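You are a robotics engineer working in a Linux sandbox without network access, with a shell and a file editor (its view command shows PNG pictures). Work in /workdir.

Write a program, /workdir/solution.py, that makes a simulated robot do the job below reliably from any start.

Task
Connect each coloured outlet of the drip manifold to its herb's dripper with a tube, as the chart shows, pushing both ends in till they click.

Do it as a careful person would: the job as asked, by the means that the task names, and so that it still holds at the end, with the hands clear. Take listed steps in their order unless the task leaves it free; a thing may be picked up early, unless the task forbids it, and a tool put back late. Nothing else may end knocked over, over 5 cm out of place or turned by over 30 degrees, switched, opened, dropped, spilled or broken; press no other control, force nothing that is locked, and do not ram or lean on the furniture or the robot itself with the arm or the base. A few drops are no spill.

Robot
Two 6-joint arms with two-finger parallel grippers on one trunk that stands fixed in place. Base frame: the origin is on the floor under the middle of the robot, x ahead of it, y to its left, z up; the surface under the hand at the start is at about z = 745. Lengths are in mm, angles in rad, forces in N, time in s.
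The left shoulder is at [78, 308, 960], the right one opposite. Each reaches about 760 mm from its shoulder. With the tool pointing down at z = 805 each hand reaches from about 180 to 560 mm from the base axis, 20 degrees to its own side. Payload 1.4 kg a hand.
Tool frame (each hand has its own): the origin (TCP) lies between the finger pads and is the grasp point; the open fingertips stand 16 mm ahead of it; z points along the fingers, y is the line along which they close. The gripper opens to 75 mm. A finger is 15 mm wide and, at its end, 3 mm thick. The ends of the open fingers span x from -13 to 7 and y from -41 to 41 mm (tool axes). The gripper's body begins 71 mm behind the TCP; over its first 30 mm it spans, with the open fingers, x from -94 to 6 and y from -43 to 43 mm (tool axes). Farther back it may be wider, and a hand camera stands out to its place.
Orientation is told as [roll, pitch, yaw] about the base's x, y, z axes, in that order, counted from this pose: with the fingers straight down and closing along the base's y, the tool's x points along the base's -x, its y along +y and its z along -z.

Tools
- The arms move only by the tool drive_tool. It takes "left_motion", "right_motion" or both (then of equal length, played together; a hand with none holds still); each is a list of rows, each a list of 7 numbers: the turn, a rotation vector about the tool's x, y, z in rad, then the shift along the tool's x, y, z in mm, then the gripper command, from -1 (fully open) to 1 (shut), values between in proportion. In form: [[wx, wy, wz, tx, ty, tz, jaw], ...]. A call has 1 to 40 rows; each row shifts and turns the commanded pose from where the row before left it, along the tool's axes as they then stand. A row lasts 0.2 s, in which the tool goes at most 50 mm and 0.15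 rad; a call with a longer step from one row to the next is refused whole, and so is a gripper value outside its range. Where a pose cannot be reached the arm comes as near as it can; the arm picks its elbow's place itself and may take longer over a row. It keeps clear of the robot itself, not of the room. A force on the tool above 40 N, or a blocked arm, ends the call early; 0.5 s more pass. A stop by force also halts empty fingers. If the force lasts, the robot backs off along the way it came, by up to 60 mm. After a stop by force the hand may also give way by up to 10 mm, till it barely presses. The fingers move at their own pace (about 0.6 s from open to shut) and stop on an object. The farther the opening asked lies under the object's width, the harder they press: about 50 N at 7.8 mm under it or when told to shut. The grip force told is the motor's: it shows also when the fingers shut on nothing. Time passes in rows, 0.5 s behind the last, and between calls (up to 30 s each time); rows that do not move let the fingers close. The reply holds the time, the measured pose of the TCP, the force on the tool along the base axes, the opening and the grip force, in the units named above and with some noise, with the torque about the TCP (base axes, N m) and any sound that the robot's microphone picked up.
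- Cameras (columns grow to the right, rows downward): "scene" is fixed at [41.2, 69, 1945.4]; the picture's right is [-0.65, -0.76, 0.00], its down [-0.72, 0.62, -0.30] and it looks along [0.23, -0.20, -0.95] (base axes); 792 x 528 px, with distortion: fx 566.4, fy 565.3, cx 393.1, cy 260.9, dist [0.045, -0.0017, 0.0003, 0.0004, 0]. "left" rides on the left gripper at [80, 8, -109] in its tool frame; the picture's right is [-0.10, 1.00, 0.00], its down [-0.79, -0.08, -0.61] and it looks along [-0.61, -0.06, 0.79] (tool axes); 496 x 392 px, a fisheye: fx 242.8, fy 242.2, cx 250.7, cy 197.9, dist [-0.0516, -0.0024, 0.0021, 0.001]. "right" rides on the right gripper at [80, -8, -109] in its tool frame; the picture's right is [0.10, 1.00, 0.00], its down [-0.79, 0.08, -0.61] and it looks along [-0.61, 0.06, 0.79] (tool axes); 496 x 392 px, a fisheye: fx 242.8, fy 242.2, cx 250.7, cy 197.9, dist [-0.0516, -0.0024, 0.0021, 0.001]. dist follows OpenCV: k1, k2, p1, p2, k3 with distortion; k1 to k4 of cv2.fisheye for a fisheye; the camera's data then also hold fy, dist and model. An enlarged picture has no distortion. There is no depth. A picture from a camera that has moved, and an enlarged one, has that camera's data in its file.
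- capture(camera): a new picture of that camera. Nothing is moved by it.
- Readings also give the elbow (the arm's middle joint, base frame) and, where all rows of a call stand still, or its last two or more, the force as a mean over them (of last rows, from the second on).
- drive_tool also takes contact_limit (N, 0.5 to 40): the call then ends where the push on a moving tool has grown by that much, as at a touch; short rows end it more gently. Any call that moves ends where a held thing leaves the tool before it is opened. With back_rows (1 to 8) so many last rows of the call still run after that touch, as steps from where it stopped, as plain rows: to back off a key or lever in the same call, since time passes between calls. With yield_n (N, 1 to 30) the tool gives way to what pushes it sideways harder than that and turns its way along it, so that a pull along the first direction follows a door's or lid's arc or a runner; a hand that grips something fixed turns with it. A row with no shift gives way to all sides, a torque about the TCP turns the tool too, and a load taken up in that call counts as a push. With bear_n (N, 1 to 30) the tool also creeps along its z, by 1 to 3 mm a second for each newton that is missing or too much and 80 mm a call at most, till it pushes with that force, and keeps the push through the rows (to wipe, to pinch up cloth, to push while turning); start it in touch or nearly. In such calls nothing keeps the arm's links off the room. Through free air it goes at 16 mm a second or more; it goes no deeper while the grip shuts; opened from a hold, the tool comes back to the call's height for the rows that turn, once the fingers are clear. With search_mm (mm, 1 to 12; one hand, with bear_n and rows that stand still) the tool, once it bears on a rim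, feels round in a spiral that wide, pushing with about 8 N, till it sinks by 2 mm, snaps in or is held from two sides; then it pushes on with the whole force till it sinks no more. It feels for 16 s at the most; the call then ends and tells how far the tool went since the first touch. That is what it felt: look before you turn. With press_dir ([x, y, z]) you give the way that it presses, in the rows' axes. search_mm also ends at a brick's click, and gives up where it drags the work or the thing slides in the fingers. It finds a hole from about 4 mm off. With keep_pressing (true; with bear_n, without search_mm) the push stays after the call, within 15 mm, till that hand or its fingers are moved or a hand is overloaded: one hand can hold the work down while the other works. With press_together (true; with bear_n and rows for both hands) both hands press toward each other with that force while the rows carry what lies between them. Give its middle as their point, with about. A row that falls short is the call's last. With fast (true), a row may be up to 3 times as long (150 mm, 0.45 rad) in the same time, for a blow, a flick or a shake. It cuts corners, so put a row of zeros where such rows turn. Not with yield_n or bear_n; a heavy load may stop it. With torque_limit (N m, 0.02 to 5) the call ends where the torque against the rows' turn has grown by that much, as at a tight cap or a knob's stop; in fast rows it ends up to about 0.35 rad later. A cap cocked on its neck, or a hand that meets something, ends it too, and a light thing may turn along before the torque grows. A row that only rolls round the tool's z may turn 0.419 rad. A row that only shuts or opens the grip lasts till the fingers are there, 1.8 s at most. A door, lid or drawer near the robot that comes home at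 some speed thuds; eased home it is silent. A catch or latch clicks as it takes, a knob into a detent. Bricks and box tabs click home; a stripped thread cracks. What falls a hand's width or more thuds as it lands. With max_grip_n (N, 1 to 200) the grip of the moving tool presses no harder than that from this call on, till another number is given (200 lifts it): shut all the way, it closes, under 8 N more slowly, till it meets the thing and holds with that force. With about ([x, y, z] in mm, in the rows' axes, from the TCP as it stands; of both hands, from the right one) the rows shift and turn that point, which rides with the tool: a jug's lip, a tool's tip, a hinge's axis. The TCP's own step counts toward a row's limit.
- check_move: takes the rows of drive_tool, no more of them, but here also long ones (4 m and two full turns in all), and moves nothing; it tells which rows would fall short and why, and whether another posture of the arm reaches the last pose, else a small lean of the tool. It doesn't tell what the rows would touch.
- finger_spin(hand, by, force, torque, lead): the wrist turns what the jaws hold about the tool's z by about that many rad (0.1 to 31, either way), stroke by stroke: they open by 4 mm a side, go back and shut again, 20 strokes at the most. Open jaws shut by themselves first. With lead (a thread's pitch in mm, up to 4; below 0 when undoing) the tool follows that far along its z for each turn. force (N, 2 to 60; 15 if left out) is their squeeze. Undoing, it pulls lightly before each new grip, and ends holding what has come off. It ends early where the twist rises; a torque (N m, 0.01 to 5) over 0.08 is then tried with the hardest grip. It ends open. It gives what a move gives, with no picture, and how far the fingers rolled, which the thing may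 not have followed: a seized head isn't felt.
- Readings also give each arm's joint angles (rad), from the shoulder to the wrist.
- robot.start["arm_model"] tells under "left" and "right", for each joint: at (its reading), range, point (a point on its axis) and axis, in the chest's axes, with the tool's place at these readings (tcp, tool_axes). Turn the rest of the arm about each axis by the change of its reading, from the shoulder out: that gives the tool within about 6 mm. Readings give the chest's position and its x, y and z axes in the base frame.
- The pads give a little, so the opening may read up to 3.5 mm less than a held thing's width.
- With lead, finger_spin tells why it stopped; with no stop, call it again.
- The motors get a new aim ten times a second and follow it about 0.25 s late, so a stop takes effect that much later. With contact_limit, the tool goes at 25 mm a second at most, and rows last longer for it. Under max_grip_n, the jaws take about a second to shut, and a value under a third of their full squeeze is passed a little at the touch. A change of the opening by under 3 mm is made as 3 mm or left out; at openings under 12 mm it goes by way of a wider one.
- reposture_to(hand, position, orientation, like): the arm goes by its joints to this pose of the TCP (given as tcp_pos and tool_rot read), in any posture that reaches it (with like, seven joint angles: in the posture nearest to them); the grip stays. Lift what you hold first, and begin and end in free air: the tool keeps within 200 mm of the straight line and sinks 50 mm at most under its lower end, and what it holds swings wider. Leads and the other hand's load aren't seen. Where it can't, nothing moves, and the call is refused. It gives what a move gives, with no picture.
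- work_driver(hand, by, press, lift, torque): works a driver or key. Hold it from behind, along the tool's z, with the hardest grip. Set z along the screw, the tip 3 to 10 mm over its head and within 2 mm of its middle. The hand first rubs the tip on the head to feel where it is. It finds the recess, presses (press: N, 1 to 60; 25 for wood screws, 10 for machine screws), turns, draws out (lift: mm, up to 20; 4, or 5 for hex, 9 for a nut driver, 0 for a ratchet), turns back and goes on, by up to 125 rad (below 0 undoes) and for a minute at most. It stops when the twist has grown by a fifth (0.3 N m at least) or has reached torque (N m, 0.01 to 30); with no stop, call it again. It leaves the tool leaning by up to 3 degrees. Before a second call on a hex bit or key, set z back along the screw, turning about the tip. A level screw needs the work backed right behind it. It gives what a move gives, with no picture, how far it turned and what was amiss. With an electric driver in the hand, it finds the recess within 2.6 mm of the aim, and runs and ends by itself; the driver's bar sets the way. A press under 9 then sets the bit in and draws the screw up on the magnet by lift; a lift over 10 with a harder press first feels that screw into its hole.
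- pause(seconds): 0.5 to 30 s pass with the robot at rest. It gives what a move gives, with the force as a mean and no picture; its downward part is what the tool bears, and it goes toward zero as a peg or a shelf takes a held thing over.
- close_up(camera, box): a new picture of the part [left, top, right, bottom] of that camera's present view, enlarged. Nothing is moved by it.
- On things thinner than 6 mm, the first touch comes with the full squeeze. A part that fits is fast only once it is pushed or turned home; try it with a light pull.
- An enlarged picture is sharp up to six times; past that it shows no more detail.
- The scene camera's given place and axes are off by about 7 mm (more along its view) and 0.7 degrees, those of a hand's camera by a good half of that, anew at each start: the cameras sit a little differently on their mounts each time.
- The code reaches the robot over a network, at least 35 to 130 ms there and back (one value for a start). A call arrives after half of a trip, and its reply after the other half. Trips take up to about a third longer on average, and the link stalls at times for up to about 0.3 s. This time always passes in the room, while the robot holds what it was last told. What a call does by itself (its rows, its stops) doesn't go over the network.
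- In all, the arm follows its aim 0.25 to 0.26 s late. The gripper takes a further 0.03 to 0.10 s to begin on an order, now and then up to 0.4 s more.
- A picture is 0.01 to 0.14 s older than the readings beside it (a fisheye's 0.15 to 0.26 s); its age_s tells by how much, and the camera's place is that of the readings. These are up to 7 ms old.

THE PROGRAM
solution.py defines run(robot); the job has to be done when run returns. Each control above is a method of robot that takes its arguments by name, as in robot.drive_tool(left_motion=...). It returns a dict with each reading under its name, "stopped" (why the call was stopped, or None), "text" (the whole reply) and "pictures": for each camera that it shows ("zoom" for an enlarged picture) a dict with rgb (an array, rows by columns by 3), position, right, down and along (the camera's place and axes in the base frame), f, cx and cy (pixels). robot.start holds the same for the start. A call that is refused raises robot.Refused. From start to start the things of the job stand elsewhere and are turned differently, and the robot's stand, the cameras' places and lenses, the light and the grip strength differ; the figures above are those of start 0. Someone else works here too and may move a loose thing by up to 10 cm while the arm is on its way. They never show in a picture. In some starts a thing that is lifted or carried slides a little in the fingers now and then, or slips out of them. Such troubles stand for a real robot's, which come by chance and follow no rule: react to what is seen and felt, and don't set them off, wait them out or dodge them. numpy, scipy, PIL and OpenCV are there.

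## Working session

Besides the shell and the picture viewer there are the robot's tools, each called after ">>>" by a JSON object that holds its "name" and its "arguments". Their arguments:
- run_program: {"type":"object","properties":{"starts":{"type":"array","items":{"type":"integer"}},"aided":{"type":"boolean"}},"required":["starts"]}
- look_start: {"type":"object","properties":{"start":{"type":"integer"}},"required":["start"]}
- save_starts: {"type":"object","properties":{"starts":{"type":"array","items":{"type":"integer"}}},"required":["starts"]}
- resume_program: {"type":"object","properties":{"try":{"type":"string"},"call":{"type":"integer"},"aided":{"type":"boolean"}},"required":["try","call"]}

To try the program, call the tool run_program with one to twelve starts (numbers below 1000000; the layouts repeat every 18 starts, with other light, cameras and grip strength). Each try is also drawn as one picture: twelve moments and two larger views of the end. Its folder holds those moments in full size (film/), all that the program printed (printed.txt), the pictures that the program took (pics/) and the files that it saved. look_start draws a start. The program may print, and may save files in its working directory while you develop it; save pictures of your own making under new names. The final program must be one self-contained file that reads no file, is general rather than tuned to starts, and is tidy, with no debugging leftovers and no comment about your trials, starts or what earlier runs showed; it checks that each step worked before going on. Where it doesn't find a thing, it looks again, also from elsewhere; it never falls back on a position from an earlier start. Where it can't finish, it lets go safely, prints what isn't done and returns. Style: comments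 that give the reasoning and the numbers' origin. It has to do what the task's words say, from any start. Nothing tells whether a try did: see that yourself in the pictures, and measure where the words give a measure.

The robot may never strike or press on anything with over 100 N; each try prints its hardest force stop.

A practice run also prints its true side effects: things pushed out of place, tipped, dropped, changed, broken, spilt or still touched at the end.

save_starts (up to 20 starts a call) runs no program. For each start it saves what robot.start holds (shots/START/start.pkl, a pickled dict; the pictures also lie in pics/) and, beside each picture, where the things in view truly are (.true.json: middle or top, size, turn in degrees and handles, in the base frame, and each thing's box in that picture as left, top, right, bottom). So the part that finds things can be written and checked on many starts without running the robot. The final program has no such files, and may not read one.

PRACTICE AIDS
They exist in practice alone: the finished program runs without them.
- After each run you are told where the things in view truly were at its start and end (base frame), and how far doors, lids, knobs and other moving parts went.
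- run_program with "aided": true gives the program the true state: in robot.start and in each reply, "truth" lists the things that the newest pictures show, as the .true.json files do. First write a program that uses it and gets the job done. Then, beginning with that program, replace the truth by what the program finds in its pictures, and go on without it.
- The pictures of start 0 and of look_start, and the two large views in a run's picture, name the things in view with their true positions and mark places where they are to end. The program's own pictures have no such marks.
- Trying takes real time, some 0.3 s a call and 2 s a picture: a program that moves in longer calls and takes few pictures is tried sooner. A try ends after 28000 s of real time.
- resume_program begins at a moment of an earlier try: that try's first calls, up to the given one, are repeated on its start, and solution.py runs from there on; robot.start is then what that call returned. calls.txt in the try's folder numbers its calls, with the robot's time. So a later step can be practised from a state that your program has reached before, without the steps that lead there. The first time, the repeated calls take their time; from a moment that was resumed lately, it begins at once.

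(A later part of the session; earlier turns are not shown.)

```bash
cd /workdir; cat src/a_geom.py src/b_cam.py src/c_fit.py
```

```text
import functools
import itertools
import re
from collections import namedtuple

import cv2
import numpy as np
from PIL import Image, ImageDraw, ImageFont
from scipy.optimize import linear_sum_assignment
from scipy.spatial.transform import Rotation

EX, EY, UP = np.eye(3)
DEG = np.pi / 180
HANDS = ('left', 'right')


# ---------------------------------------------------------------- geometry

def unit(v):
    v = np.asarray(v, float)
    return v / (np.linalg.norm(v, axis=-1, keepdims=True) + 1e-12)


def norm(v):
    return float(np.linalg.norm(v))


def cross(a, b):
    """Cross product of two plain vectors (numpy's own is slow for these)."""
    return np.array([a[1] * b[2] - a[2] * b[1], a[2] * b[0] - a[0] * b[2], a[0] * b[1] - a[1] * b[0]])


def rot(v):
    """Rotation matrix of a rotation vector."""
    angle = norm(v)
    x, y, z = np.asarray(v, float) / (angle + 1e-15)
    k = np.array([[0, -z, y], [z, 0, -x], [-y, x, 0]])
    return np.eye(3) + np.sin(angle) * k + (1 - np.cos(angle)) * k @ k


def rotvec(R):
    return Rotation.from_matrix(R).as_rotvec()


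def angle_between(a, b):
    return float(np.arctan2(norm(cross(a, b)), np.dot(a, b)))


def turn_onto(a, b):
    """The least rotation that takes direction a to direction b."""
    return rot(unit(cross(a, b)) * angle_between(a, b))


def heading(azimuth):
    return np.array([np.cos(azimuth), np.sin(azimuth), 0.])


def azimuth_of(v):
    return float(np.arctan2(v[1], v[0]))


def wrap(angle):
    return (angle + np.pi) % (2 * np.pi) - np.pi


def tool_axes(yaw, lean=0.):
    """Tool pointing down with its camera behind the heading yaw; lean swings the fingertips toward that heading."""
    return rot(UP * yaw) @ rot(-EY * lean) @ np.diag([-1., 1., -1.])


def lean_of(R):
    return float(np.arctan2(-R[2, 0], -R[2, 2]))


# ---------------------------------------------------------------- arm kinematics

JOINTS = [0, 1, 3, 4, 5, 6]                  # the third of the seven readings is a joint that this arm lacks
WRIST = np.array([-44., 0., -166.5])         # where the last two axes meet, in tool axes (from arm_model)
SHOULDER_OUT, UPPER_ARM, FOREARM, FOREARM_RISE, WRIST_LINK = 20., 264., 245., 60., 73.7   # from arm_model


class Kinematics:
    """One arm: base turn, three parallel pitch joints, wrist swing and wrist roll."""

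    def __init__(self, start, hand):
        model = start['arm_model'][hand]
        self.base = np.array(start['chest position']) + [*model['point'][0][:2], model['point'][1][2]]
        self.side = -np.sign(model['axis'][0][2])          # the two arms are mirror images
        self.low, self.high = np.array(model['range'])[JOINTS].T

    def chain(self, q):
        """TCP, tool axes, and a point on each joint's axis with that axis."""
        out = heading(-self.side * q[0])
        across = cross(UP, out)
        link = lambda a: np.sin(a) * out + np.cos(a) * UP
        shoulder = self.base + SHOULDER_OUT * out
        elbow = shoulder + UPPER_ARM * link(q[1])
        pitch = elbow + FOREARM * link(q[1] + q[2]) + FOREARM_RISE * link(q[1] + q[2] - np.pi / 2)
        last, swing = link(q[1] + q[2] + q[3]), link(q[1] + q[2] + q[3] - np.pi / 2)
        wrist = pitch + WRIST_LINK * last
        z = rot(swing * self.side * (q[4] - np.pi / 2)) @ last
        x = rot(-z * self.side * q[5]) @ -swing
        R = np.stack([x, cross(z, x), z], 1)
        points = np.array([self.base, shoulder, elbow, pitch, wrist, wrist])
        axes = np.array([-self.side * UP, across, across, across, self.side * swing, -self.side * z])
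        return wrist - R @ WRIST, R, points, axes

    def pose(self, q):
        return self.chain(q)[:2]

    def joints(self, p, R):
        """Joint angles for a tool pose, elbow up; None if it is too far away."""
        wrist = p + R @ WRIST - self.base
        azimuth = azimuth_of(wrist)
        out = heading(azimuth)
        x, z = R[:, 0], R[:, 2]
        total = np.arctan2(z @ out, z[2]) % (2 * np.pi)
        last = np.sin(total) * out + np.cos(total) * UP
        swing = -np.cos(total) * out + np.sin(total) * UP
        pitch = wrist - WRIST_LINK * last - SHOULDER_OUT * out
        reach, fore = norm(pitch), np.hypot(FOREARM, FOREARM_RISE)
        bend = (reach ** 2 - UPPER_ARM ** 2 - fore ** 2) / (2 * UPPER_ARM * fore)
        if abs(bend) >= 1:
            return None
        bend = np.arccos(bend)
        shoulder = np.arctan2(pitch @ out, pitch[2]) - np.arctan2(fore * np.sin(bend), UPPER_ARM + fore * np.cos(bend))
        elbow = bend + np.arctan2(FOREARM_RISE, FOREARM)
        return np.array([-self.side * azimuth, shoulder, elbow, total - shoulder - elbow,
                         np.pi / 2 + self.side * np.arctan2(cross(last, z) @ swing, last @ z),
                         -self.side * np.arctan2(cross(-swing, x) @ z, -swing @ x)])

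    def margin(self, q):
        """How far (rad) the nearest joint stays from its limit; a nearly straight elbow counts as a limit."""
        return float(min(np.min(q - self.low), np.min(self.high - q), q[2] - 0.5))


# ---------------------------------------------------------------- pictures

class View:
    """A picture with its camera's place, axes and lens."""

    def __init__(self, picture):
        self.rgb = np.ascontiguousarray(picture['rgb'])
        self.position = np.array(picture['position'], float)
        u, _, vt = np.linalg.svd(np.stack([picture[k] for k in ('right', 'down', 'along')], 1))
        self.axes = u @ vt
        self.focal = np.array([picture['f'], picture.get('fy', picture['f'])], float)
        self.centre = np.array([picture['cx'], picture['cy']], float)
        self.dist = np.array(picture['dist'], float) if 'dist' in picture else None
        self.fisheye = picture.get('model') == 'fisheye'
        self.size = np.array(self.rgb.shape[1::-1])
        self.soft = cv2.GaussianBlur(self.rgb.astype(np.float32), (0, 0), 0.7)

    def project(self, points):
        local = (np.asarray(points, float) - self.position) @ self.axes
        xy, z, d = local[..., :2], local[..., 2:], self.dist
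        if self.fisheye:
            r = np.linalg.norm(xy, axis=-1, keepdims=True) + 1e-9
            t = np.minimum(np.arctan2(r, z), 1.6)
            xy = xy / r * t * (1 + t ** 2 * (d[0] + t ** 2 * (d[1] + t ** 2 * (d[2] + t ** 2 * d[3]))))
        else:
            xy = xy / np.maximum(z, 1.)
            if d is not None:
                r2 = np.minimum((xy ** 2).sum(-1, keepdims=True), 2.)
                xy = xy * (1 + r2 * (d[0] + r2 * d[1]) + 2 * (xy @ d[[3, 2]])[..., None]) + r2 * d[[3, 2]]
        return xy * self.focal + self.centre

    def rays(self, pixels):
        xy = (np.atleast_2d(pixels) - self.centre) / self.focal
        if self.dist is not None:
            undo = cv2.fisheye.undistortPoints if self.fisheye else cv2.undistortPoints
            xy = undo(xy[:, None], np.eye(3), self.dist).reshape(-1, 2)
        return unit(np.c_[xy, np.ones(len(xy))] @ self.axes.T)

    def on_level(self, pixels, z):
        """Where the rays of these pixels meet the level plane at height z."""
        rays = self.rays(pixels)
        return self.position + rays * (z - self.position[2]) / np.minimum(rays[:, 2:], -1e-3)

    def shows(self, points, border=3):
        """Which points fall inside the picture; a fisheye is black beyond about 63 degrees off its axis."""
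        pixels = self.project(points)
        ahead = unit(np.asarray(points, float) - self.position) @ self.axes[:, 2] > np.cos(61 * DEG)
        return ahead & np.all((pixels >= border) & (pixels <= self.size - 1 - border), -1)

    def pixels_per_mm(self, point):
        return self.focal[0] / norm(point - self.position)

    def box_around(self, points, border):
        """A square part of the picture that holds the points with border mm to spare."""
        points = np.atleast_2d(points)
        pixels = self.project(points)
        half = np.ptp(pixels, axis=0).max() / 2 + border * self.pixels_per_mm(points.mean(0))
        half = np.clip(half, self.size[0] / 14, self.size[1] / 2 - 1)      # past six times, zoom shows nothing more
        middle = np.clip((pixels.min(0) + pixels.max(0)) / 2, half, self.size - half)
        return [int(x) for x in (*(middle - half), *(middle + half))]

    def sample(self, pixels, image=None):
        grid = np.asarray(pixels, np.float32)
        flat = grid if grid.ndim == 3 else grid.reshape(-1, 1, 2)
        out = cv2.remap(self.soft if image is None else image, flat, None, cv2.INTER_LINEAR,
                        borderMode=cv2.BORDER_REPLICATE)
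        return out.reshape(grid.shape[:-1] + out.shape[2:])

    def flatten(self, corner, right, down, columns, rows, image=None):
        """A plane seen square-on: right and down are the steps in mm from one pixel to the next."""
        i, j = np.meshgrid(np.arange(columns), np.arange(rows))
        return self.sample(self.project(corner + i[..., None] * right + j[..., None] * down), image)


# ---------------------------------------------------------------- fitting known shapes to edges

class Pose:
    """A rigid placement: world = R @ own + t."""

    def __init__(self, t, R=np.eye(3)):
        self.t, self.R = np.array(t, float), np.array(R, float)

    def __call__(self, points):
        return np.asarray(points, float) @ self.R.T + self.t

    def __matmul__(self, other):
        return Pose(self(other.t), self.R @ other.R)

    def inverse(self):
        return Pose(-self.R.T @ self.t, self.R.T)

    def nudged(self, step, pivot):
        """Shifted by step[:3] and turned by step[3:] about the pivot."""
        Q = rot(step[3:])
        return Pose(pivot + Q @ (self.t - pivot) + step[:3], Q @ self.R)

    @property
    def z(self):
        return self.R[:, 2]


def raised(pose, by):
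    return Pose(pose.t + UP * by, pose.R)


def pixel_rates(view, points, pivot):
    """Pixels moved by each point for each of the six parts of a nudge: shape (points, 2, 6)."""
    pixels = view.project(points)
    moves = [e + 0 * points for e in np.eye(3)] + [np.cross(e, points - pivot) for e in np.eye(3)]
    sizes = [1e-2] * 3 + [1e-4] * 3
    return np.stack([(view.project(points + s * m) - pixels) / s for s, m in zip(sizes, moves)], -1)


def edge_normals(view, points, tangents):
    pixels = view.project(points)
    along = unit(view.project(points + 0.05 * tangents) - pixels)
    return pixels, np.stack([along[:, 1], -along[:, 0]], 1)


def find_edges(view, pixels, normals, reach, gate=None):
    """The best colour step along each normal within reach: its offset in pixels and a weight from 0 to 1."""
    step = 0.5 if reach < 4 else 1.
    d = np.arange(-np.ceil(reach / step) - 4, np.ceil(reach / step) + 5) * step
    line = pixels[:, None] + d[None, :, None] * normals[:, None]
    side = np.stack([-normals[:, 1], normals[:, 0]], 1)[:, None]
    colours = (view.sample(line - side) + view.sample(line) + view.sample(line + side)) / 3
    before, after = colours[:, 3:-5], colours[:, 5:-3]
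    contrast = np.linalg.norm(after - before, axis=2) / step / (np.linalg.norm(after + before, axis=2) / 2 + 40)
    d = d[4:-4]
    score = np.sqrt(contrast) * np.exp(-0.5 * (d / reach) ** 2)
    if gate is not None:
        score = score * gate(colours[:, :-8], colours[:, 8:])
    score[:, 1:-1] *= (contrast[:, 1:-1] >= contrast[:, :-2]) & (contrast[:, 1:-1] > contrast[:, 2:])
    i, k = score[:, 1:-1].argmax(1) + 1, np.arange(len(pixels))
    a, b, c = contrast[k, i - 1], contrast[k, i], contrast[k, i + 1]
    offset = d[i] + step * np.clip(0.5 * (a - c) / (a - 2 * b + c - 1e-9), -0.5, 0.5)
    return offset, np.clip((score[k, i] - 0.12) / 0.15, 0, 1)


def fit_edges(views, outline, pose, pivot, firmness, reaches, anchor=None):
    """Nudges pose till the shape's edges lie on the pictures' edges.

    outline(view, pose) gives groups of points, tangents, weights and a colour gate; firmness is the 6 x 6
    information with which the pose is tied to anchor. Returns the pose, the share of edge points that fit, and the information gained.
    """
    anchor = anchor or pose
    for reach in reaches:
        rates, offsets, weights, full = [], [], [], 1e-9
        for view in views:
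            for points, tangents, weight, gate in outline(view, pose):
                seen = view.shows(points) & (weight > 0)
                if seen.any():
                    pixels, normals = edge_normals(view, points[seen], tangents[seen])
                    offset, strength = find_edges(view, pixels, normals, reach, gate)
                    rates.append(np.einsum('ni,nij->nj', normals, pixel_rates(view, points[seen], pivot)))
                    offsets.append(offset)
                    weights.append(strength * weight[seen])
                    full += weight[seen].sum()
        if not rates:
            return pose, 0., np.zeros((6, 6))
        rates, offsets, weights = (np.concatenate(x) for x in (rates, offsets, weights))
        back = anchor @ pose.inverse()
        pull = firmness @ np.r_[back(pivot) - pivot, rotvec(back.R)]
        step = np.zeros(6)
        for scale in np.maximum(reach / np.array([1, 2, 3, 4]), 0.5):
            trust = weights / (1 + ((offsets - rates @ step) / scale) ** 2) ** 1.5
            gained = (rates.T * trust) @ rates
            step = np.linalg.solve(firmness + gained, pull + (rates.T * trust) @ offsets)
        pose = pose.nudged(step, pivot)
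    close = np.abs(offsets - rates @ step) < max(0.8, reach / 2.5)
    return pose, float((weights * close).sum() / full), gained


def spread(shift, turn):
    """Information of a pose that is known to shift (mm) and turn (degrees), each one number or three."""
    return np.diag(1 / np.r_[np.ones(3) * shift, np.ones(3) * np.multiply(turn, DEG)] ** 2)
```

```bash
cd /workdir; cat src/d_rig.py src/e_conn.py
```

```text
# ---------------------------------------------------------------- manifold and planter

# Sizes of the parts, measured in pictures from the hand cameras. The rig's own frame has its origin on the table
# under the middle outlet and x toward the planter.
TABLE = 745.
COUNT = 7
OUTLET_PITCH, OUTLET_TOP = 56., 52.
DRIPPER_PITCH, DRIPPER_TOP, DRIPPER_BACK = 74., 100., 105.
SOCKET_SIZES = [(12.1, 13.8)] * COUNT + [(11.2, 16.2)] * COUNT      # radius and height
SOCKETS = np.array([[0, OUTLET_PITCH * (3 - i), OUTLET_TOP] for i in range(COUNT)] +
                   [[DRIPPER_BACK, DRIPPER_PITCH * (3 - i), DRIPPER_TOP] for i in range(COUNT)])


def socket_edges(eye, index, n):
    """Points and tangents on the visible edges of an upright socket, all in the rig's frame, and their weights."""
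    top, (radius, height) = SOCKETS[index], SOCKET_SIZES[index]
    toward = eye - top
    facing = azimuth_of(toward)
    graze = np.arccos(min(1., radius / np.hypot(toward[0], toward[1])))
    angles = np.r_[(np.arange(n) + 0.5) * 2 * np.pi / n - np.pi, np.linspace(-0.85, 0.85, n // 3) * graze]
    drop = np.r_[np.zeros(n), np.full(n // 3, height)]
    weight = np.r_[np.where(np.abs(angles[:n]) < graze, 0.6, 1.), np.full(n // 3, float(graze > 0.5))]
    sides = max(1, n // 10)
    angles = np.r_[angles, [graze] * sides, [-graze] * sides]
    drop = np.r_[drop, np.tile((np.arange(sides) + 0.5) / sides * height, 2)]
    weight = np.r_[weight, np.full(2 * sides, float(graze > 0.8))]
    out = np.stack([np.cos(facing + angles), np.sin(facing + angles), 0 * angles], 1)
    tangents = np.cross(UP, out)
    tangents[-2 * sides:] = UP
    return top + radius * out - drop[:, None] * UP, tangents, weight


def rig_outline(which, hidden=None):
    def outline(view, pose):
        eye = pose.inverse()(view.position)
        parts = [socket_edges(eye, i, int(np.clip(20 * view.pixels_per_mm(pose(SOCKETS[i])), 12, 70)))
                 for i in which]
        points, tangents, weights = (np.concatenate(x) for x in zip(*parts))
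        points = pose(points)
        return [(points, tangents @ pose.R.T, weights * ~hidden(view, points) if hidden else weights, None)]
    return outline


def socket_matches(view, slopes, pose, index, reach):
    """Shifts in the picture, up to reach pixels, at which a socket's outline lies on edges, with their merits."""
    points, tangents, weights = socket_edges(pose.inverse()(view.position), index, 24)
    pixels, normals = edge_normals(view, pose(points), tangents @ pose.R.T)
    size = 2 * reach + 1
    total = np.zeros((size, size), np.float32)
    for pixel, normal, weight in zip(pixels, normals, weights):
        direction = int(round(azimuth_of(normal) / np.pi * len(slopes))) % len(slopes)
        total += weight * cv2.getRectSubPix(slopes[direction], (size, size), tuple(map(float, pixel)))
    total /= weights.sum()
    rows, columns = np.nonzero((total >= cv2.dilate(total, np.ones((5, 5)))) & (total > 0.3))
    best = np.argsort(-total[rows, columns])[:6]
    return [(np.array([columns[k] - reach, rows[k] - reach], float), float(total[rows[k], columns[k]])) for k in best]


def edge_slopes(view):
    """For eight directions, how clearly each pixel lies on an edge across that direction (0 to 1)."""
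    image = np.log(view.soft + 25)
    dx, dy = cv2.Sobel(image, cv2.CV_32F, 1, 0) / 8, cv2.Sobel(image, cv2.CV_32F, 0, 1) / 8
    whole = np.sqrt((dx ** 2 + dy ** 2).sum(2)) + 1e-6
    slopes = []
    for angle in np.arange(8) * np.pi / 8:
        part = np.linalg.norm(float(np.cos(angle)) * dx + float(np.sin(angle)) * dy, axis=2)
        slopes.append(cv2.GaussianBlur((part / whole) ** 4 * whole / (whole + 0.04), (0, 0), 0.7))
    return slopes


def locate_rig(view, guess, shift, turn, hidden=None):
    """The rig's pose in a hand camera's picture, from a guess good to shift (mm) and turn (degrees about the camera).

    The sockets are matched one after the other, each match narrowing where the next may lie; the best chains are
    kept. Returns the pose, the matched sockets and the information gained, or None with fewer than four matches.
    """
    tops = guess(SOCKETS)
    usable = view.shows(tops, 0) & (unit(view.position - tops) @ guess.z > 0.15)
    if hidden:
        usable &= ~hidden(view, tops)
    rates = pixel_rates(view, tops, view.position)
    slopes = edge_slopes(view)
    prior = np.linalg.inv(spread(shift, turn))
    chains = [(0., np.zeros(6), prior, [])]
    for i in sorted(np.flatnonzero(usable), key=lambda i: norm(tops[i] - view.position)):
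        J = rates[i]
        reach = int(np.clip(2.8 * np.sqrt(np.diag(J @ prior @ J.T).max()) + 2, 4, 60))
        matches = socket_matches(view, slopes, guess, i, reach)
        grown = list(chains)
        for merit, mean, cover, used in chains:
            doubt = J @ cover @ J.T + np.eye(2) * (0.8 + 0.04 * norm(J @ mean)) ** 2
            inverse = np.linalg.inv(doubt)
            gain = cover @ J.T @ inverse
            for offset, quality in matches:
                miss = offset - J @ mean
                worth = 22 * (quality - 0.25) - 0.5 * miss @ inverse @ miss - 0.5 * np.log(np.linalg.det(doubt))
                if worth > -2:
                    grown.append((merit + worth, mean + gain @ miss, cover - gain @ J @ cover, used + [i]))
        chains = sorted(grown, key=lambda chain: -chain[0])[:40]
    _, mean, _, used = chains[0]
    if len(used) < 4:
        return None
    pose, _, gained = fit_edges([view], rig_outline(used, hidden), guess.nudged(mean, view.position), view.position,
                                spread(shift, turn), (3, 2, 1.5), guess)
    return pose, used, gained


def shifted(image, dx, dy):
    return cv2.warpAffine(image, np.float32([[1, 0, dx], [0, 1, dy]]), image.shape[1::-1],
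                          flags=cv2.INTER_LINEAR | cv2.WARP_INVERSE_MAP)


def search_rig(view):
    """The rig's pose from an overview, as two rows of seven evenly spaced discs, and how clear they are."""
    corner, cell = np.array([100., -700., TABLE]), 2.

    def discs(height):
        plan = view.flatten(corner + UP * height, cell * EX, cell * EY, 300, 700)
        plan = cv2.GaussianBlur(np.log(plan + 12), (0, 0), 1.5)
        ring = lambda mm, n: np.stack([shifted(plan, *(mm / cell * heading(a))[:2]) for a in np.arange(n) * 2 * np.pi / n])
        face, around = ring(6.6, 8), ring(21, 12)
        colour = face.mean(0)
        steps = np.linalg.norm(around - colour, axis=3) * (0.3 + 0.7 * (around.max(3) < colour.max(2) + 0.1))
        rough = np.linalg.norm(face - colour, axis=3).mean(0)
        return np.sqrt(np.clip(np.sort(steps, axis=0)[2:8].mean(0) - 1.5 * rough, 0, None))

    def row(likeness, pitch, yaw):
        at = lambda k: shifted(likeness, *(k * pitch / cell * heading(yaw + np.pi / 2))[:2])
        return np.mean([at(k) for k in range(-3, 4)], 0) - 0.5 * np.mean([at(k + 0.5) for k in range(-4, 4)], 0)

    outlets, drippers, best = discs(OUTLET_TOP), discs(DRIPPER_TOP), (-np.inf, None)
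    for yaw in np.arange(-12, 13) * DEG:
        behind = cv2.dilate(row(drippers, DRIPPER_PITCH, yaw), np.ones((5, 5), np.uint8))
        total = row(outlets, OUTLET_PITCH, yaw) + shifted(behind, *(DRIPPER_BACK / cell * heading(yaw))[:2])
        j, i = np.unravel_index(total.argmax(), total.shape)
        if total[j, i] > best[0]:
            best = float(total[j, i]), Pose(corner + cell * np.array([i, j, 0]), rot(UP * yaw))
    return best[1], best[0]


# ---------------------------------------------------------------- tube connectors

# A connector's own frame has its origin in the middle of the teal body's front face and z along the spigot.
BODY_RADIUS, BODY_STRAIGHT, BODY_LENGTH, TAIL_RADIUS = 6.85, 22.7, 30.7, 4.1
NECK_RADIUS, SPIGOT_RADIUS, SPIGOT_LENGTH, TIP_RADIUS, TUBE_RADIUS = 1.75, 2.15, 10., 1.3, 2.5
TIP, TAIL = np.array([[0, 0, SPIGOT_LENGTH], [0, 0, -BODY_LENGTH]])


def tealness(rgb):
    """0 to 1. Green and blue are about equal and red is well under them; leaves and the outlets fail one or both."""
    r, g, b = rgb[..., 0], rgb[..., 1], rgb[..., 2]
    return np.clip(((np.minimum(g, b) - r - 0.7 * np.abs(g - b)) / (np.maximum(g, b) + 12) - 0.06) / 0.22, 0, 1)


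def coolness(rgb):
    """0 to 1, for teal that mirrors warm surroundings too: a hue from 140 to 205 degrees with some saturation."""
    r, g, b = rgb[..., 0], rgb[..., 1], rgb[..., 2]
    lead = np.minimum(1.3 * (b - r) - 0.3 * (g - r), 2. * (g - r) - (b - r))
    return np.clip((np.minimum(2 * lead, np.maximum(g, b) - r) / (np.maximum(g, b) + 12) - 0.03) / 0.14, 0, 1)


def teal_inside(inner, outer):
    """Gate for the body's edge. Its rim may be just greener than the table, and nearly black between the fingers."""
    green = lambda rgb: (rgb[..., 1] - rgb[..., 0]) / (rgb.max(-1) + 12)
    greener = np.clip((green(inner) - green(outer) - 0.05) / 0.15, 0, 1) * (green(inner) > -0.02)
    shaded = dark_inside(inner, outer) * np.clip((70 - inner.max(-1)) / 25, 0, 1)
    return np.max([np.clip(coolness(inner) / 0.6, 0, 1), 0.8 * greener, 0.8 * shaded], 0) * (1 - 0.9 * tealness(outer))


def dark_inside(inner, outer):
    return np.clip((outer.max(-1) / (inner.max(-1) + 8) - 1.1) / 0.4, 0, 1)


def spigot_inside(inner, outer):
    """Gate for the spigot's edge. It is dark grey, but in full light still lighter than the soil."""
    grey = (np.ptp(inner, axis=-1) < 0.2 * inner.max(-1)) & (inner.max(-1) < 130)
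    return np.maximum(dark_inside(inner, outer), 0.7 * grey * (outer.max(-1) < 130))


def rubber_outside(inner, outer):
    """Gate for where the tube or the spigot joins the body; both are darker than it and have no colour."""
    return np.maximum(np.clip((tealness(inner) - tealness(outer)) / 0.4, 0, 1), dark_inside(outer, inner) * (1 - tealness(outer)))


def is_faceted(back):
    """The body's middle is a prism, a little wider than its round ends and of varying width."""
    return (back > 3.2) & (back < 19.8)


def silhouette(eye, face, axis):
    """Points on the outline of the teal body with their outward normals; face and axis may be stacks of guesses.

    Also gives how far behind the face each point lies.
    """
    face, axis = face[..., None, :], axis[..., None, :]
    ray = unit(face - 12 * axis - eye)
    side = unit(np.cross(ray, axis))
    ahead = np.cross(side, ray)
    slant = (ahead * axis).sum(-1, keepdims=True)
    taper = np.arctan2(BODY_RADIUS - TAIL_RADIUS, BODY_LENGTH - BODY_STRAIGHT)
    cone = np.arccos(np.clip(-np.sin(taper) / slant, -1, 1))
    squash = np.sqrt(np.maximum(1 - slant ** 2, 0.02))
    arc = lambda round_ring: np.arctan2(np.sin(round_ring) * squash, np.cos(round_ring))
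    tail = np.arctan2(np.sin(cone), np.cos(cone) * squash)
    along = lambda values: np.reshape(values, (-1, 1)) + 0 * slant
    share = np.linspace(0.15, 0.85, 4)
    parts = [(arc(along(np.linspace(5, 80, 8) * DEG)), along(np.zeros(8))),
             (along(np.full(10, np.pi / 2)), along(np.linspace(1, BODY_STRAIGHT - 1, 10))),
             (cone + 0 * along(share), along(BODY_STRAIGHT + share * (BODY_LENGTH - BODY_STRAIGHT))),
             (arc(tail + (np.pi - tail) * along([0.1, 0.25])), along([BODY_LENGTH] * 2))]
    angle, back = (np.concatenate(x + x, -2) for x in zip(*parts))
    angle = angle * np.repeat([1., -1.], angle.shape[-2] // 2)[:, None]
    normals = np.cos(angle) * ahead + np.sin(angle) * side
    radius = np.interp(back, [BODY_STRAIGHT, BODY_LENGTH], [BODY_RADIUS, TAIL_RADIUS]) + 0.35 * is_faceted(back)
    radial = unit(normals - (normals * axis).sum(-1, keepdims=True) * axis)
    return face - back * axis + radius * radial, normals, back[..., 0]


def connector_outline(hidden=None, with_tip=True):
    def outline(view, pose):
        points, normals, back = silhouette(view.position, pose.t, pose.z)
        ray = unit(pose.t - view.position)
        mirrors = (back == 0) & (-0.4 < ray @ pose.z < 0)      # at a grazing view the face has the surroundings' colour
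        weights = np.where(is_faceted(back), 0.3, np.where(mirrors, 0.5, 1.))
        if hidden:
            weights = weights * ~hidden(view, points + normals)
        side = unit(cross(ray, pose.z))
        ahead = cross(side, ray)
        clear = BODY_RADIUS * max(0., ray @ pose.z) / (ahead @ pose.z) + 1      # the body hides the spigot's root
        along = np.r_[np.tile([5.5, 6.5, 7.5], 2), [SPIGOT_LENGTH] * 3]
        out = np.array([side] * 3 + [-side] * 3 + [ahead] * 3)
        end = TIP_RADIUS * unit(ahead - (ahead @ pose.z) * pose.z) + np.outer([-0.4, 0, 0.4], side)
        spigot = pose.t + along[:, None] * pose.z + np.vstack([SPIGOT_RADIUS * out[:6], end])
        near = lambda angles: np.outer(np.sin(angles), side) + np.outer(np.cos(angles), unit((ray @ pose.z) * pose.z - ray))
        rim, joint = near(np.linspace(-55, 55, 8) * DEG), near(np.array([-22, 0, 22]) * DEG)
        faces_us, tail_shows = ray @ pose.z < 0, (pose(TAIL) - view.position) @ pose.z > 0
        joints = np.vstack([pose(TAIL) + (TUBE_RADIUS if tail_shows else TAIL_RADIUS) * joint, pose.t + NECK_RADIUS * joint])
        return [(points, np.cross(ray, normals), weights * ~mirrors, teal_inside),
                (points, np.cross(ray, normals), weights * mirrors, None),
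                (spigot, np.cross(ray, out), 1. * (along > clear) * (with_tip | (along < SPIGOT_LENGTH)), spigot_inside),
                (pose.t + BODY_RADIUS * rim, np.cross(pose.z, rim), np.full(8, 0.6 * faces_us), None),
                (joints, np.cross(ray, np.repeat([-ahead, ahead], 3, 0)), 2 * np.repeat([1., faces_us], 3), rubber_outside)]
    return outline


def turned_rightly(view, connector):
    """From -1 to 1. Tipped toward the camera or away, the outline is the same; but only then does the dark spigot
    cover a part of the teal."""
    toward = unit(view.position - connector.t) @ connector.z
    point = connector([0, 0, 0.5 * BODY_RADIUS * abs(toward) / np.sqrt(1.001 - toward ** 2)])
    return float(np.clip(toward / 0.3, -1, 1) * (1 - 2 * tealness(view.sample(view.project(point)))))


def tip_fits(view, connector):
    """From 0 to 1: the dark spigot ends where it should. Its length tells the tilt better than the body does."""
    ray = unit(connector.t - view.position)
    ahead = unit(connector.z - (connector.z @ ray) * ray)
    return float(dark_inside(*view.sample(view.project(connector(TIP) + np.outer([-1., 2.], ahead)))))


def teal_match(view, teal, face, axis, margin, hidden=None):
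    """For stacks of guesses: how teal the picture is just inside the outline and not just outside (at best 1)."""
    points, normals, _ = silhouette(view.position, face, axis)
    step = view.sample(view.project(points - margin * normals), teal) - view.sample(view.project(points + margin * normals), teal)
    weight = ~hidden(view, points + normals) if hidden else np.ones(step.shape)
    return (step * weight).sum(-1) / np.maximum(weight.sum(-1), 20)


def placed(face, axis):
    return Pose(face, turn_onto(-UP, axis) @ np.diag([-1., 1., -1.]))


def middle_of(connector):
    return connector([0, 0, -BODY_LENGTH / 2])


def tilt_of(connector):
    return angle_between(connector.z, -UP)


def resting_height(axis):
    """Height of the front face's middle over the table for a connector that leans on its spigot or lies flat."""
    down = np.clip(-axis[..., 2], 0, 1)
    level = np.sqrt(1 - down ** 2)
    return np.maximum(BODY_RADIUS * level, SPIGOT_LENGTH * down + TIP_RADIUS * level)


def tube_behind(view, face, axis):
    """How much darker the picture is where the tube should leave than beyond the spigot's tip (-1 to 1)."""
    side = unit(np.cross(face - view.position, axis))

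    def darkest(distances):
        line = face[..., None, :] + distances[:, None] * axis[..., None, :]
        strip = [view.sample(view.project(line + k * side[..., None, :])).max(-1) for k in (-2, 0, 2)]
        return np.min(strip, 0).mean(-1)

    behind, beyond = darkest(np.linspace(-52, -38, 4)), darkest(np.linspace(15, 24, 4))
    return (beyond - behind) / (beyond + behind + 10)


def teal_spots(view):
    """Pixels in the middle of teal patches about as big as a connector near the table; larger patches are split."""
    count, labels, stats, _ = cv2.connectedComponentsWithStats((tealness(view.soft) > 0.3).astype(np.uint8))
    spots = []
    for k in np.flatnonzero(stats[1:, cv2.CC_STAT_AREA] >= 6) + 1:
        pixels = np.argwhere(labels == k)[:, ::-1].astype(float)
        point = view.on_level(pixels.mean(0), TABLE + 10)[0]
        if not (0 < point[0] < 900 and abs(point[1]) < 900):
            continue
        size = len(pixels) / view.pixels_per_mm(point) ** 2 / (2 * BODY_RADIUS * BODY_LENGTH)
        if 0.15 < size < 6:
            spots.append(pixels.mean(0))
        if 1.4 < size < 6:
            for direction in np.linalg.svd(pixels - pixels.mean(0), full_matrices=False)[2]:
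                half = (pixels - pixels.mean(0)) @ direction > 0
                spots += [pixels[half].mean(0), pixels[~half].mean(0)]
    return spots


def directions(tilts, step):
    return np.array([np.sin(t) * heading(a) - np.cos(t) * UP for t in tilts for a in np.arange(0, 360, step) * DEG])


def cover_of(view, faces, axes, hidden=None):
    """For stacks of guesses: how well each explains the teal and the dark tube behind it (at best about 1)."""
    scale = view.pixels_per_mm(faces[0])
    teal = cv2.GaussianBlur(np.maximum(tealness(view.soft), 0.7 * coolness(view.soft)), (0, 0), max(0.5, 0.8 * scale))
    return teal_match(view, teal, faces, axes, max(2., 1.3 / scale), hidden) + 0.3 * tube_behind(view, faces, axes)


def best_cover(view, middles, axes):
    faces = middles + 0.47 * BODY_LENGTH * axes
    merit = cover_of(view, faces, axes)
    best = merit.argmax()
    return placed(faces[best], axes[best]), float(merit[best])


def overlap(view, a, b):
    """The share of the smaller of two connectors' outlines that lies within the other's."""
    hulls = [cv2.convexHull(view.project(silhouette(view.position, c.t, c.z)[0]).astype(np.float32)) for c in (a, b)]
    return cv2.intersectConvexConvex(*hulls)[0] / (min(map(cv2.contourArea, hulls)) + 1e-6)


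def connector_on_table(view, spot, tilts=range(20, 91, 10)):
    """The connector at a teal patch, given that it lies on the table or leans on it with its spigot."""
    axes = directions(np.array(tilts) * DEG, 10)
    heights = TABLE + resting_height(axes) - 0.47 * BODY_LENGTH * axes[:, 2]
    return best_cover(view, view.on_level(np.tile(spot, (len(axes), 1)), heights[:, None]), axes)


def connectors_aloft(view, spot):
    """Guesses at several distances for a connector that rests on something else or hangs on its tube."""
    axes = directions(np.arange(0, 136, 15) * DEG, 15)
    lowest = view.on_level(spot, TABLE + 10)[0]
    guesses = [best_cover(view, np.tile(lowest + share * (view.position - lowest), (len(axes), 1)), axes)
               for share in np.arange(0, 0.6, 0.1)]
    return [guess for guess, _ in sorted(guesses, key=lambda guess: -guess[1])[:3]]


def is_on_table(connector):
    return abs(connector.t[2] - TABLE - resting_height(connector.z)) < 6 and connector.z[2] < 0.2


def lowered(view, connector):
    """From afar, its size tells a connector's distance to some percent only; near the table, that tells it better."""
    excess, ray = connector.t[2] - TABLE - resting_height(connector.z), connector.t - view.position
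    return Pose(connector.t - ray * excess / ray[2], connector.R) if excess < 12 else connector


def refine_resting(view, connector, hidden, aloft=False):
    """Edge fit of a connector outside the hand. A picture tells its distance poorly, so on the table the height of
    its resting point is kept near: the tip's if it leans on that, else the middle's."""
    leaning = connector.z[2] < -0.15
    pivot = connector(TIP) if leaning else middle_of(connector)
    level = unit(cross(UP, connector.z))
    firmness = spread([8, 8, 1.5], 20)
    firmness[3:, 3:] += np.outer(level, level) / ((15 if leaning else 4) * DEG) ** 2
    reaches = np.maximum(np.array([4., 3., 2., 1.2, 0.7, 0.5]) * view.pixels_per_mm(pivot), 1.5)
    return fit_edges([view], connector_outline(hidden), connector, pivot, spread(20, 25) if aloft else firmness, reaches)[:2]


def fits_in(view, hidden, guesses=()):
    """Edge fits, each with its merit, of these guesses and of all teal patches in an enlarged picture."""
    def fit(guess, aloft):
        found, quality = refine_resting(view, guess, hidden, aloft)
        cover = cover_of(view, found.t[None], found.z[None], hidden)[0]
        likely = 0.05 * (tilt_of(found) > 80 * DEG) - 0.1 * aloft
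        return found, (quality + cover) / 2 + likely + 0.1 * turned_rightly(view, found) + 0.15 * (tip_fits(view, found) - 1)

    fits = [fit(guess, not is_on_table(guess)) for guess in guesses]
    for spot in teal_spots(view):
        fits += [fit(connector_on_table(view, spot, tilts)[0], False) for tilts in ([90], [50, 60, 70], [20, 30, 40])]
        if max(merit for _, merit in fits[-3:]) < 0.6:
            fits += [fit(guess, True) for guess in connectors_aloft(view, spot)]
    return fits


def distinct(view, fits, known=()):
    """The best of these fits that cover neither one another nor the known connectors."""
    found = []
    for connector, _ in sorted(fits, key=lambda fit: -fit[1]):
        if all(overlap(view, connector, other) < 0.4 for other in [*known, *found]):
            found.append(connector)
    return found


PINCH = np.array([-1., 0., 8.])      # middle of the pads' hold in tool axes: a lightly held connector turns about it
OVERHANG = 16.                       # from there to the connector's face, so that the face clears the fingertips


def held_as(slant, overhang=OVERHANG):
    """A held connector in tool axes; slant is the angle from the tool's z to the spigot, toward the camera."""
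    axis = np.array([np.sin(slant), 0, np.cos(slant)])
    return placed(PINCH + overhang * axis, axis)


def slant_of(held):
    return float(np.arctan2(held.z[0], held.z[2]))


def overhang_of(held):
    return float((held.t - PINCH) @ held.z)


def offset_of(held):
    """How far the connector's axis passes by the middle of the pads, on the side of the fingertips."""
    return float((held.t - PINCH) @ cross(held.z, EY))


def search_held(view, tool, hidden):
    """For each range of slants, the way of sitting between the pads in which the connector covers the teal best."""
    slant, overhang, aside = (x.ravel() for x in np.meshgrid(np.arange(0, 130, 6) * DEG, np.arange(6, 25, 2.), [-3, 0, 3]))
    axes = np.c_[np.sin(slant), 0 * slant, np.cos(slant)]
    faces = PINCH + overhang[:, None] * axes + aside[:, None] * np.cross(EY, axes)
    teal = cv2.GaussianBlur(coolness(view.soft), (0, 0), 0.8 * view.pixels_per_mm(tool.t))
    merit = teal_match(view, teal, tool(faces), axes @ tool.R.T, 1.5, hidden)
    best = [(merit - (np.abs(slant / DEG - middle) > 10)).argmax() for middle in range(10, 120, 18)]
    return [placed(faces[i], axes[i]) for i in best]


def fit_held(view, tool, guesses, hidden, with_tip):
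    """Edge fit of the connector between the pads, from several guesses. Returns it in tool axes, with its fit."""
    axes = np.kron(np.eye(2), tool.R)
    firmness = axes @ spread([2.5, 1., 2.5], [1.5, 12, 1.5]) @ axes.T      # the pads leave it free in their plane only
    outline, scale = connector_outline(hidden, with_tip), view.pixels_per_mm(tool.t)

    def fit(guess, *reaches):
        found, quality, _ = fit_edges([view], outline, tool @ guess, tool(PINCH), firmness,
                                      np.array([*reaches, 0.8, 0.5, 0.35]) * scale)
        merit = quality + 0.1 * turned_rightly(view, found) + 0.15 * with_tip * (tip_fits(view, found) - 1)
        surprise = min(angle_between(found.z, tool.R @ guess.z) for guess in guesses) / 4
        return merit - surprise, quality, tool.inverse() @ found

    best_of = lambda *fits: max(fits, key=lambda fit: fit[0])
    best = best_of(*(fit(guess, 2.5, 1.5) for guess in guesses))
    if best[1] < 0.6:
        best = best_of(best, *(fit(guess, 2.5, 1.5) for guess in search_held(view, tool, hidden)))
    if best[0] < 0.8:      # the face's two rims lie close together, and the fit may have caught the wrong one
        best = best_of(best, *(fit(best[2].nudged(np.r_[shift * best[2].z, turn * DEG * EY], PINCH), 1.2)
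                               for turn in (0, -9, 9) for shift in (0, -2, 2)))
    return best[2], best[1]
```

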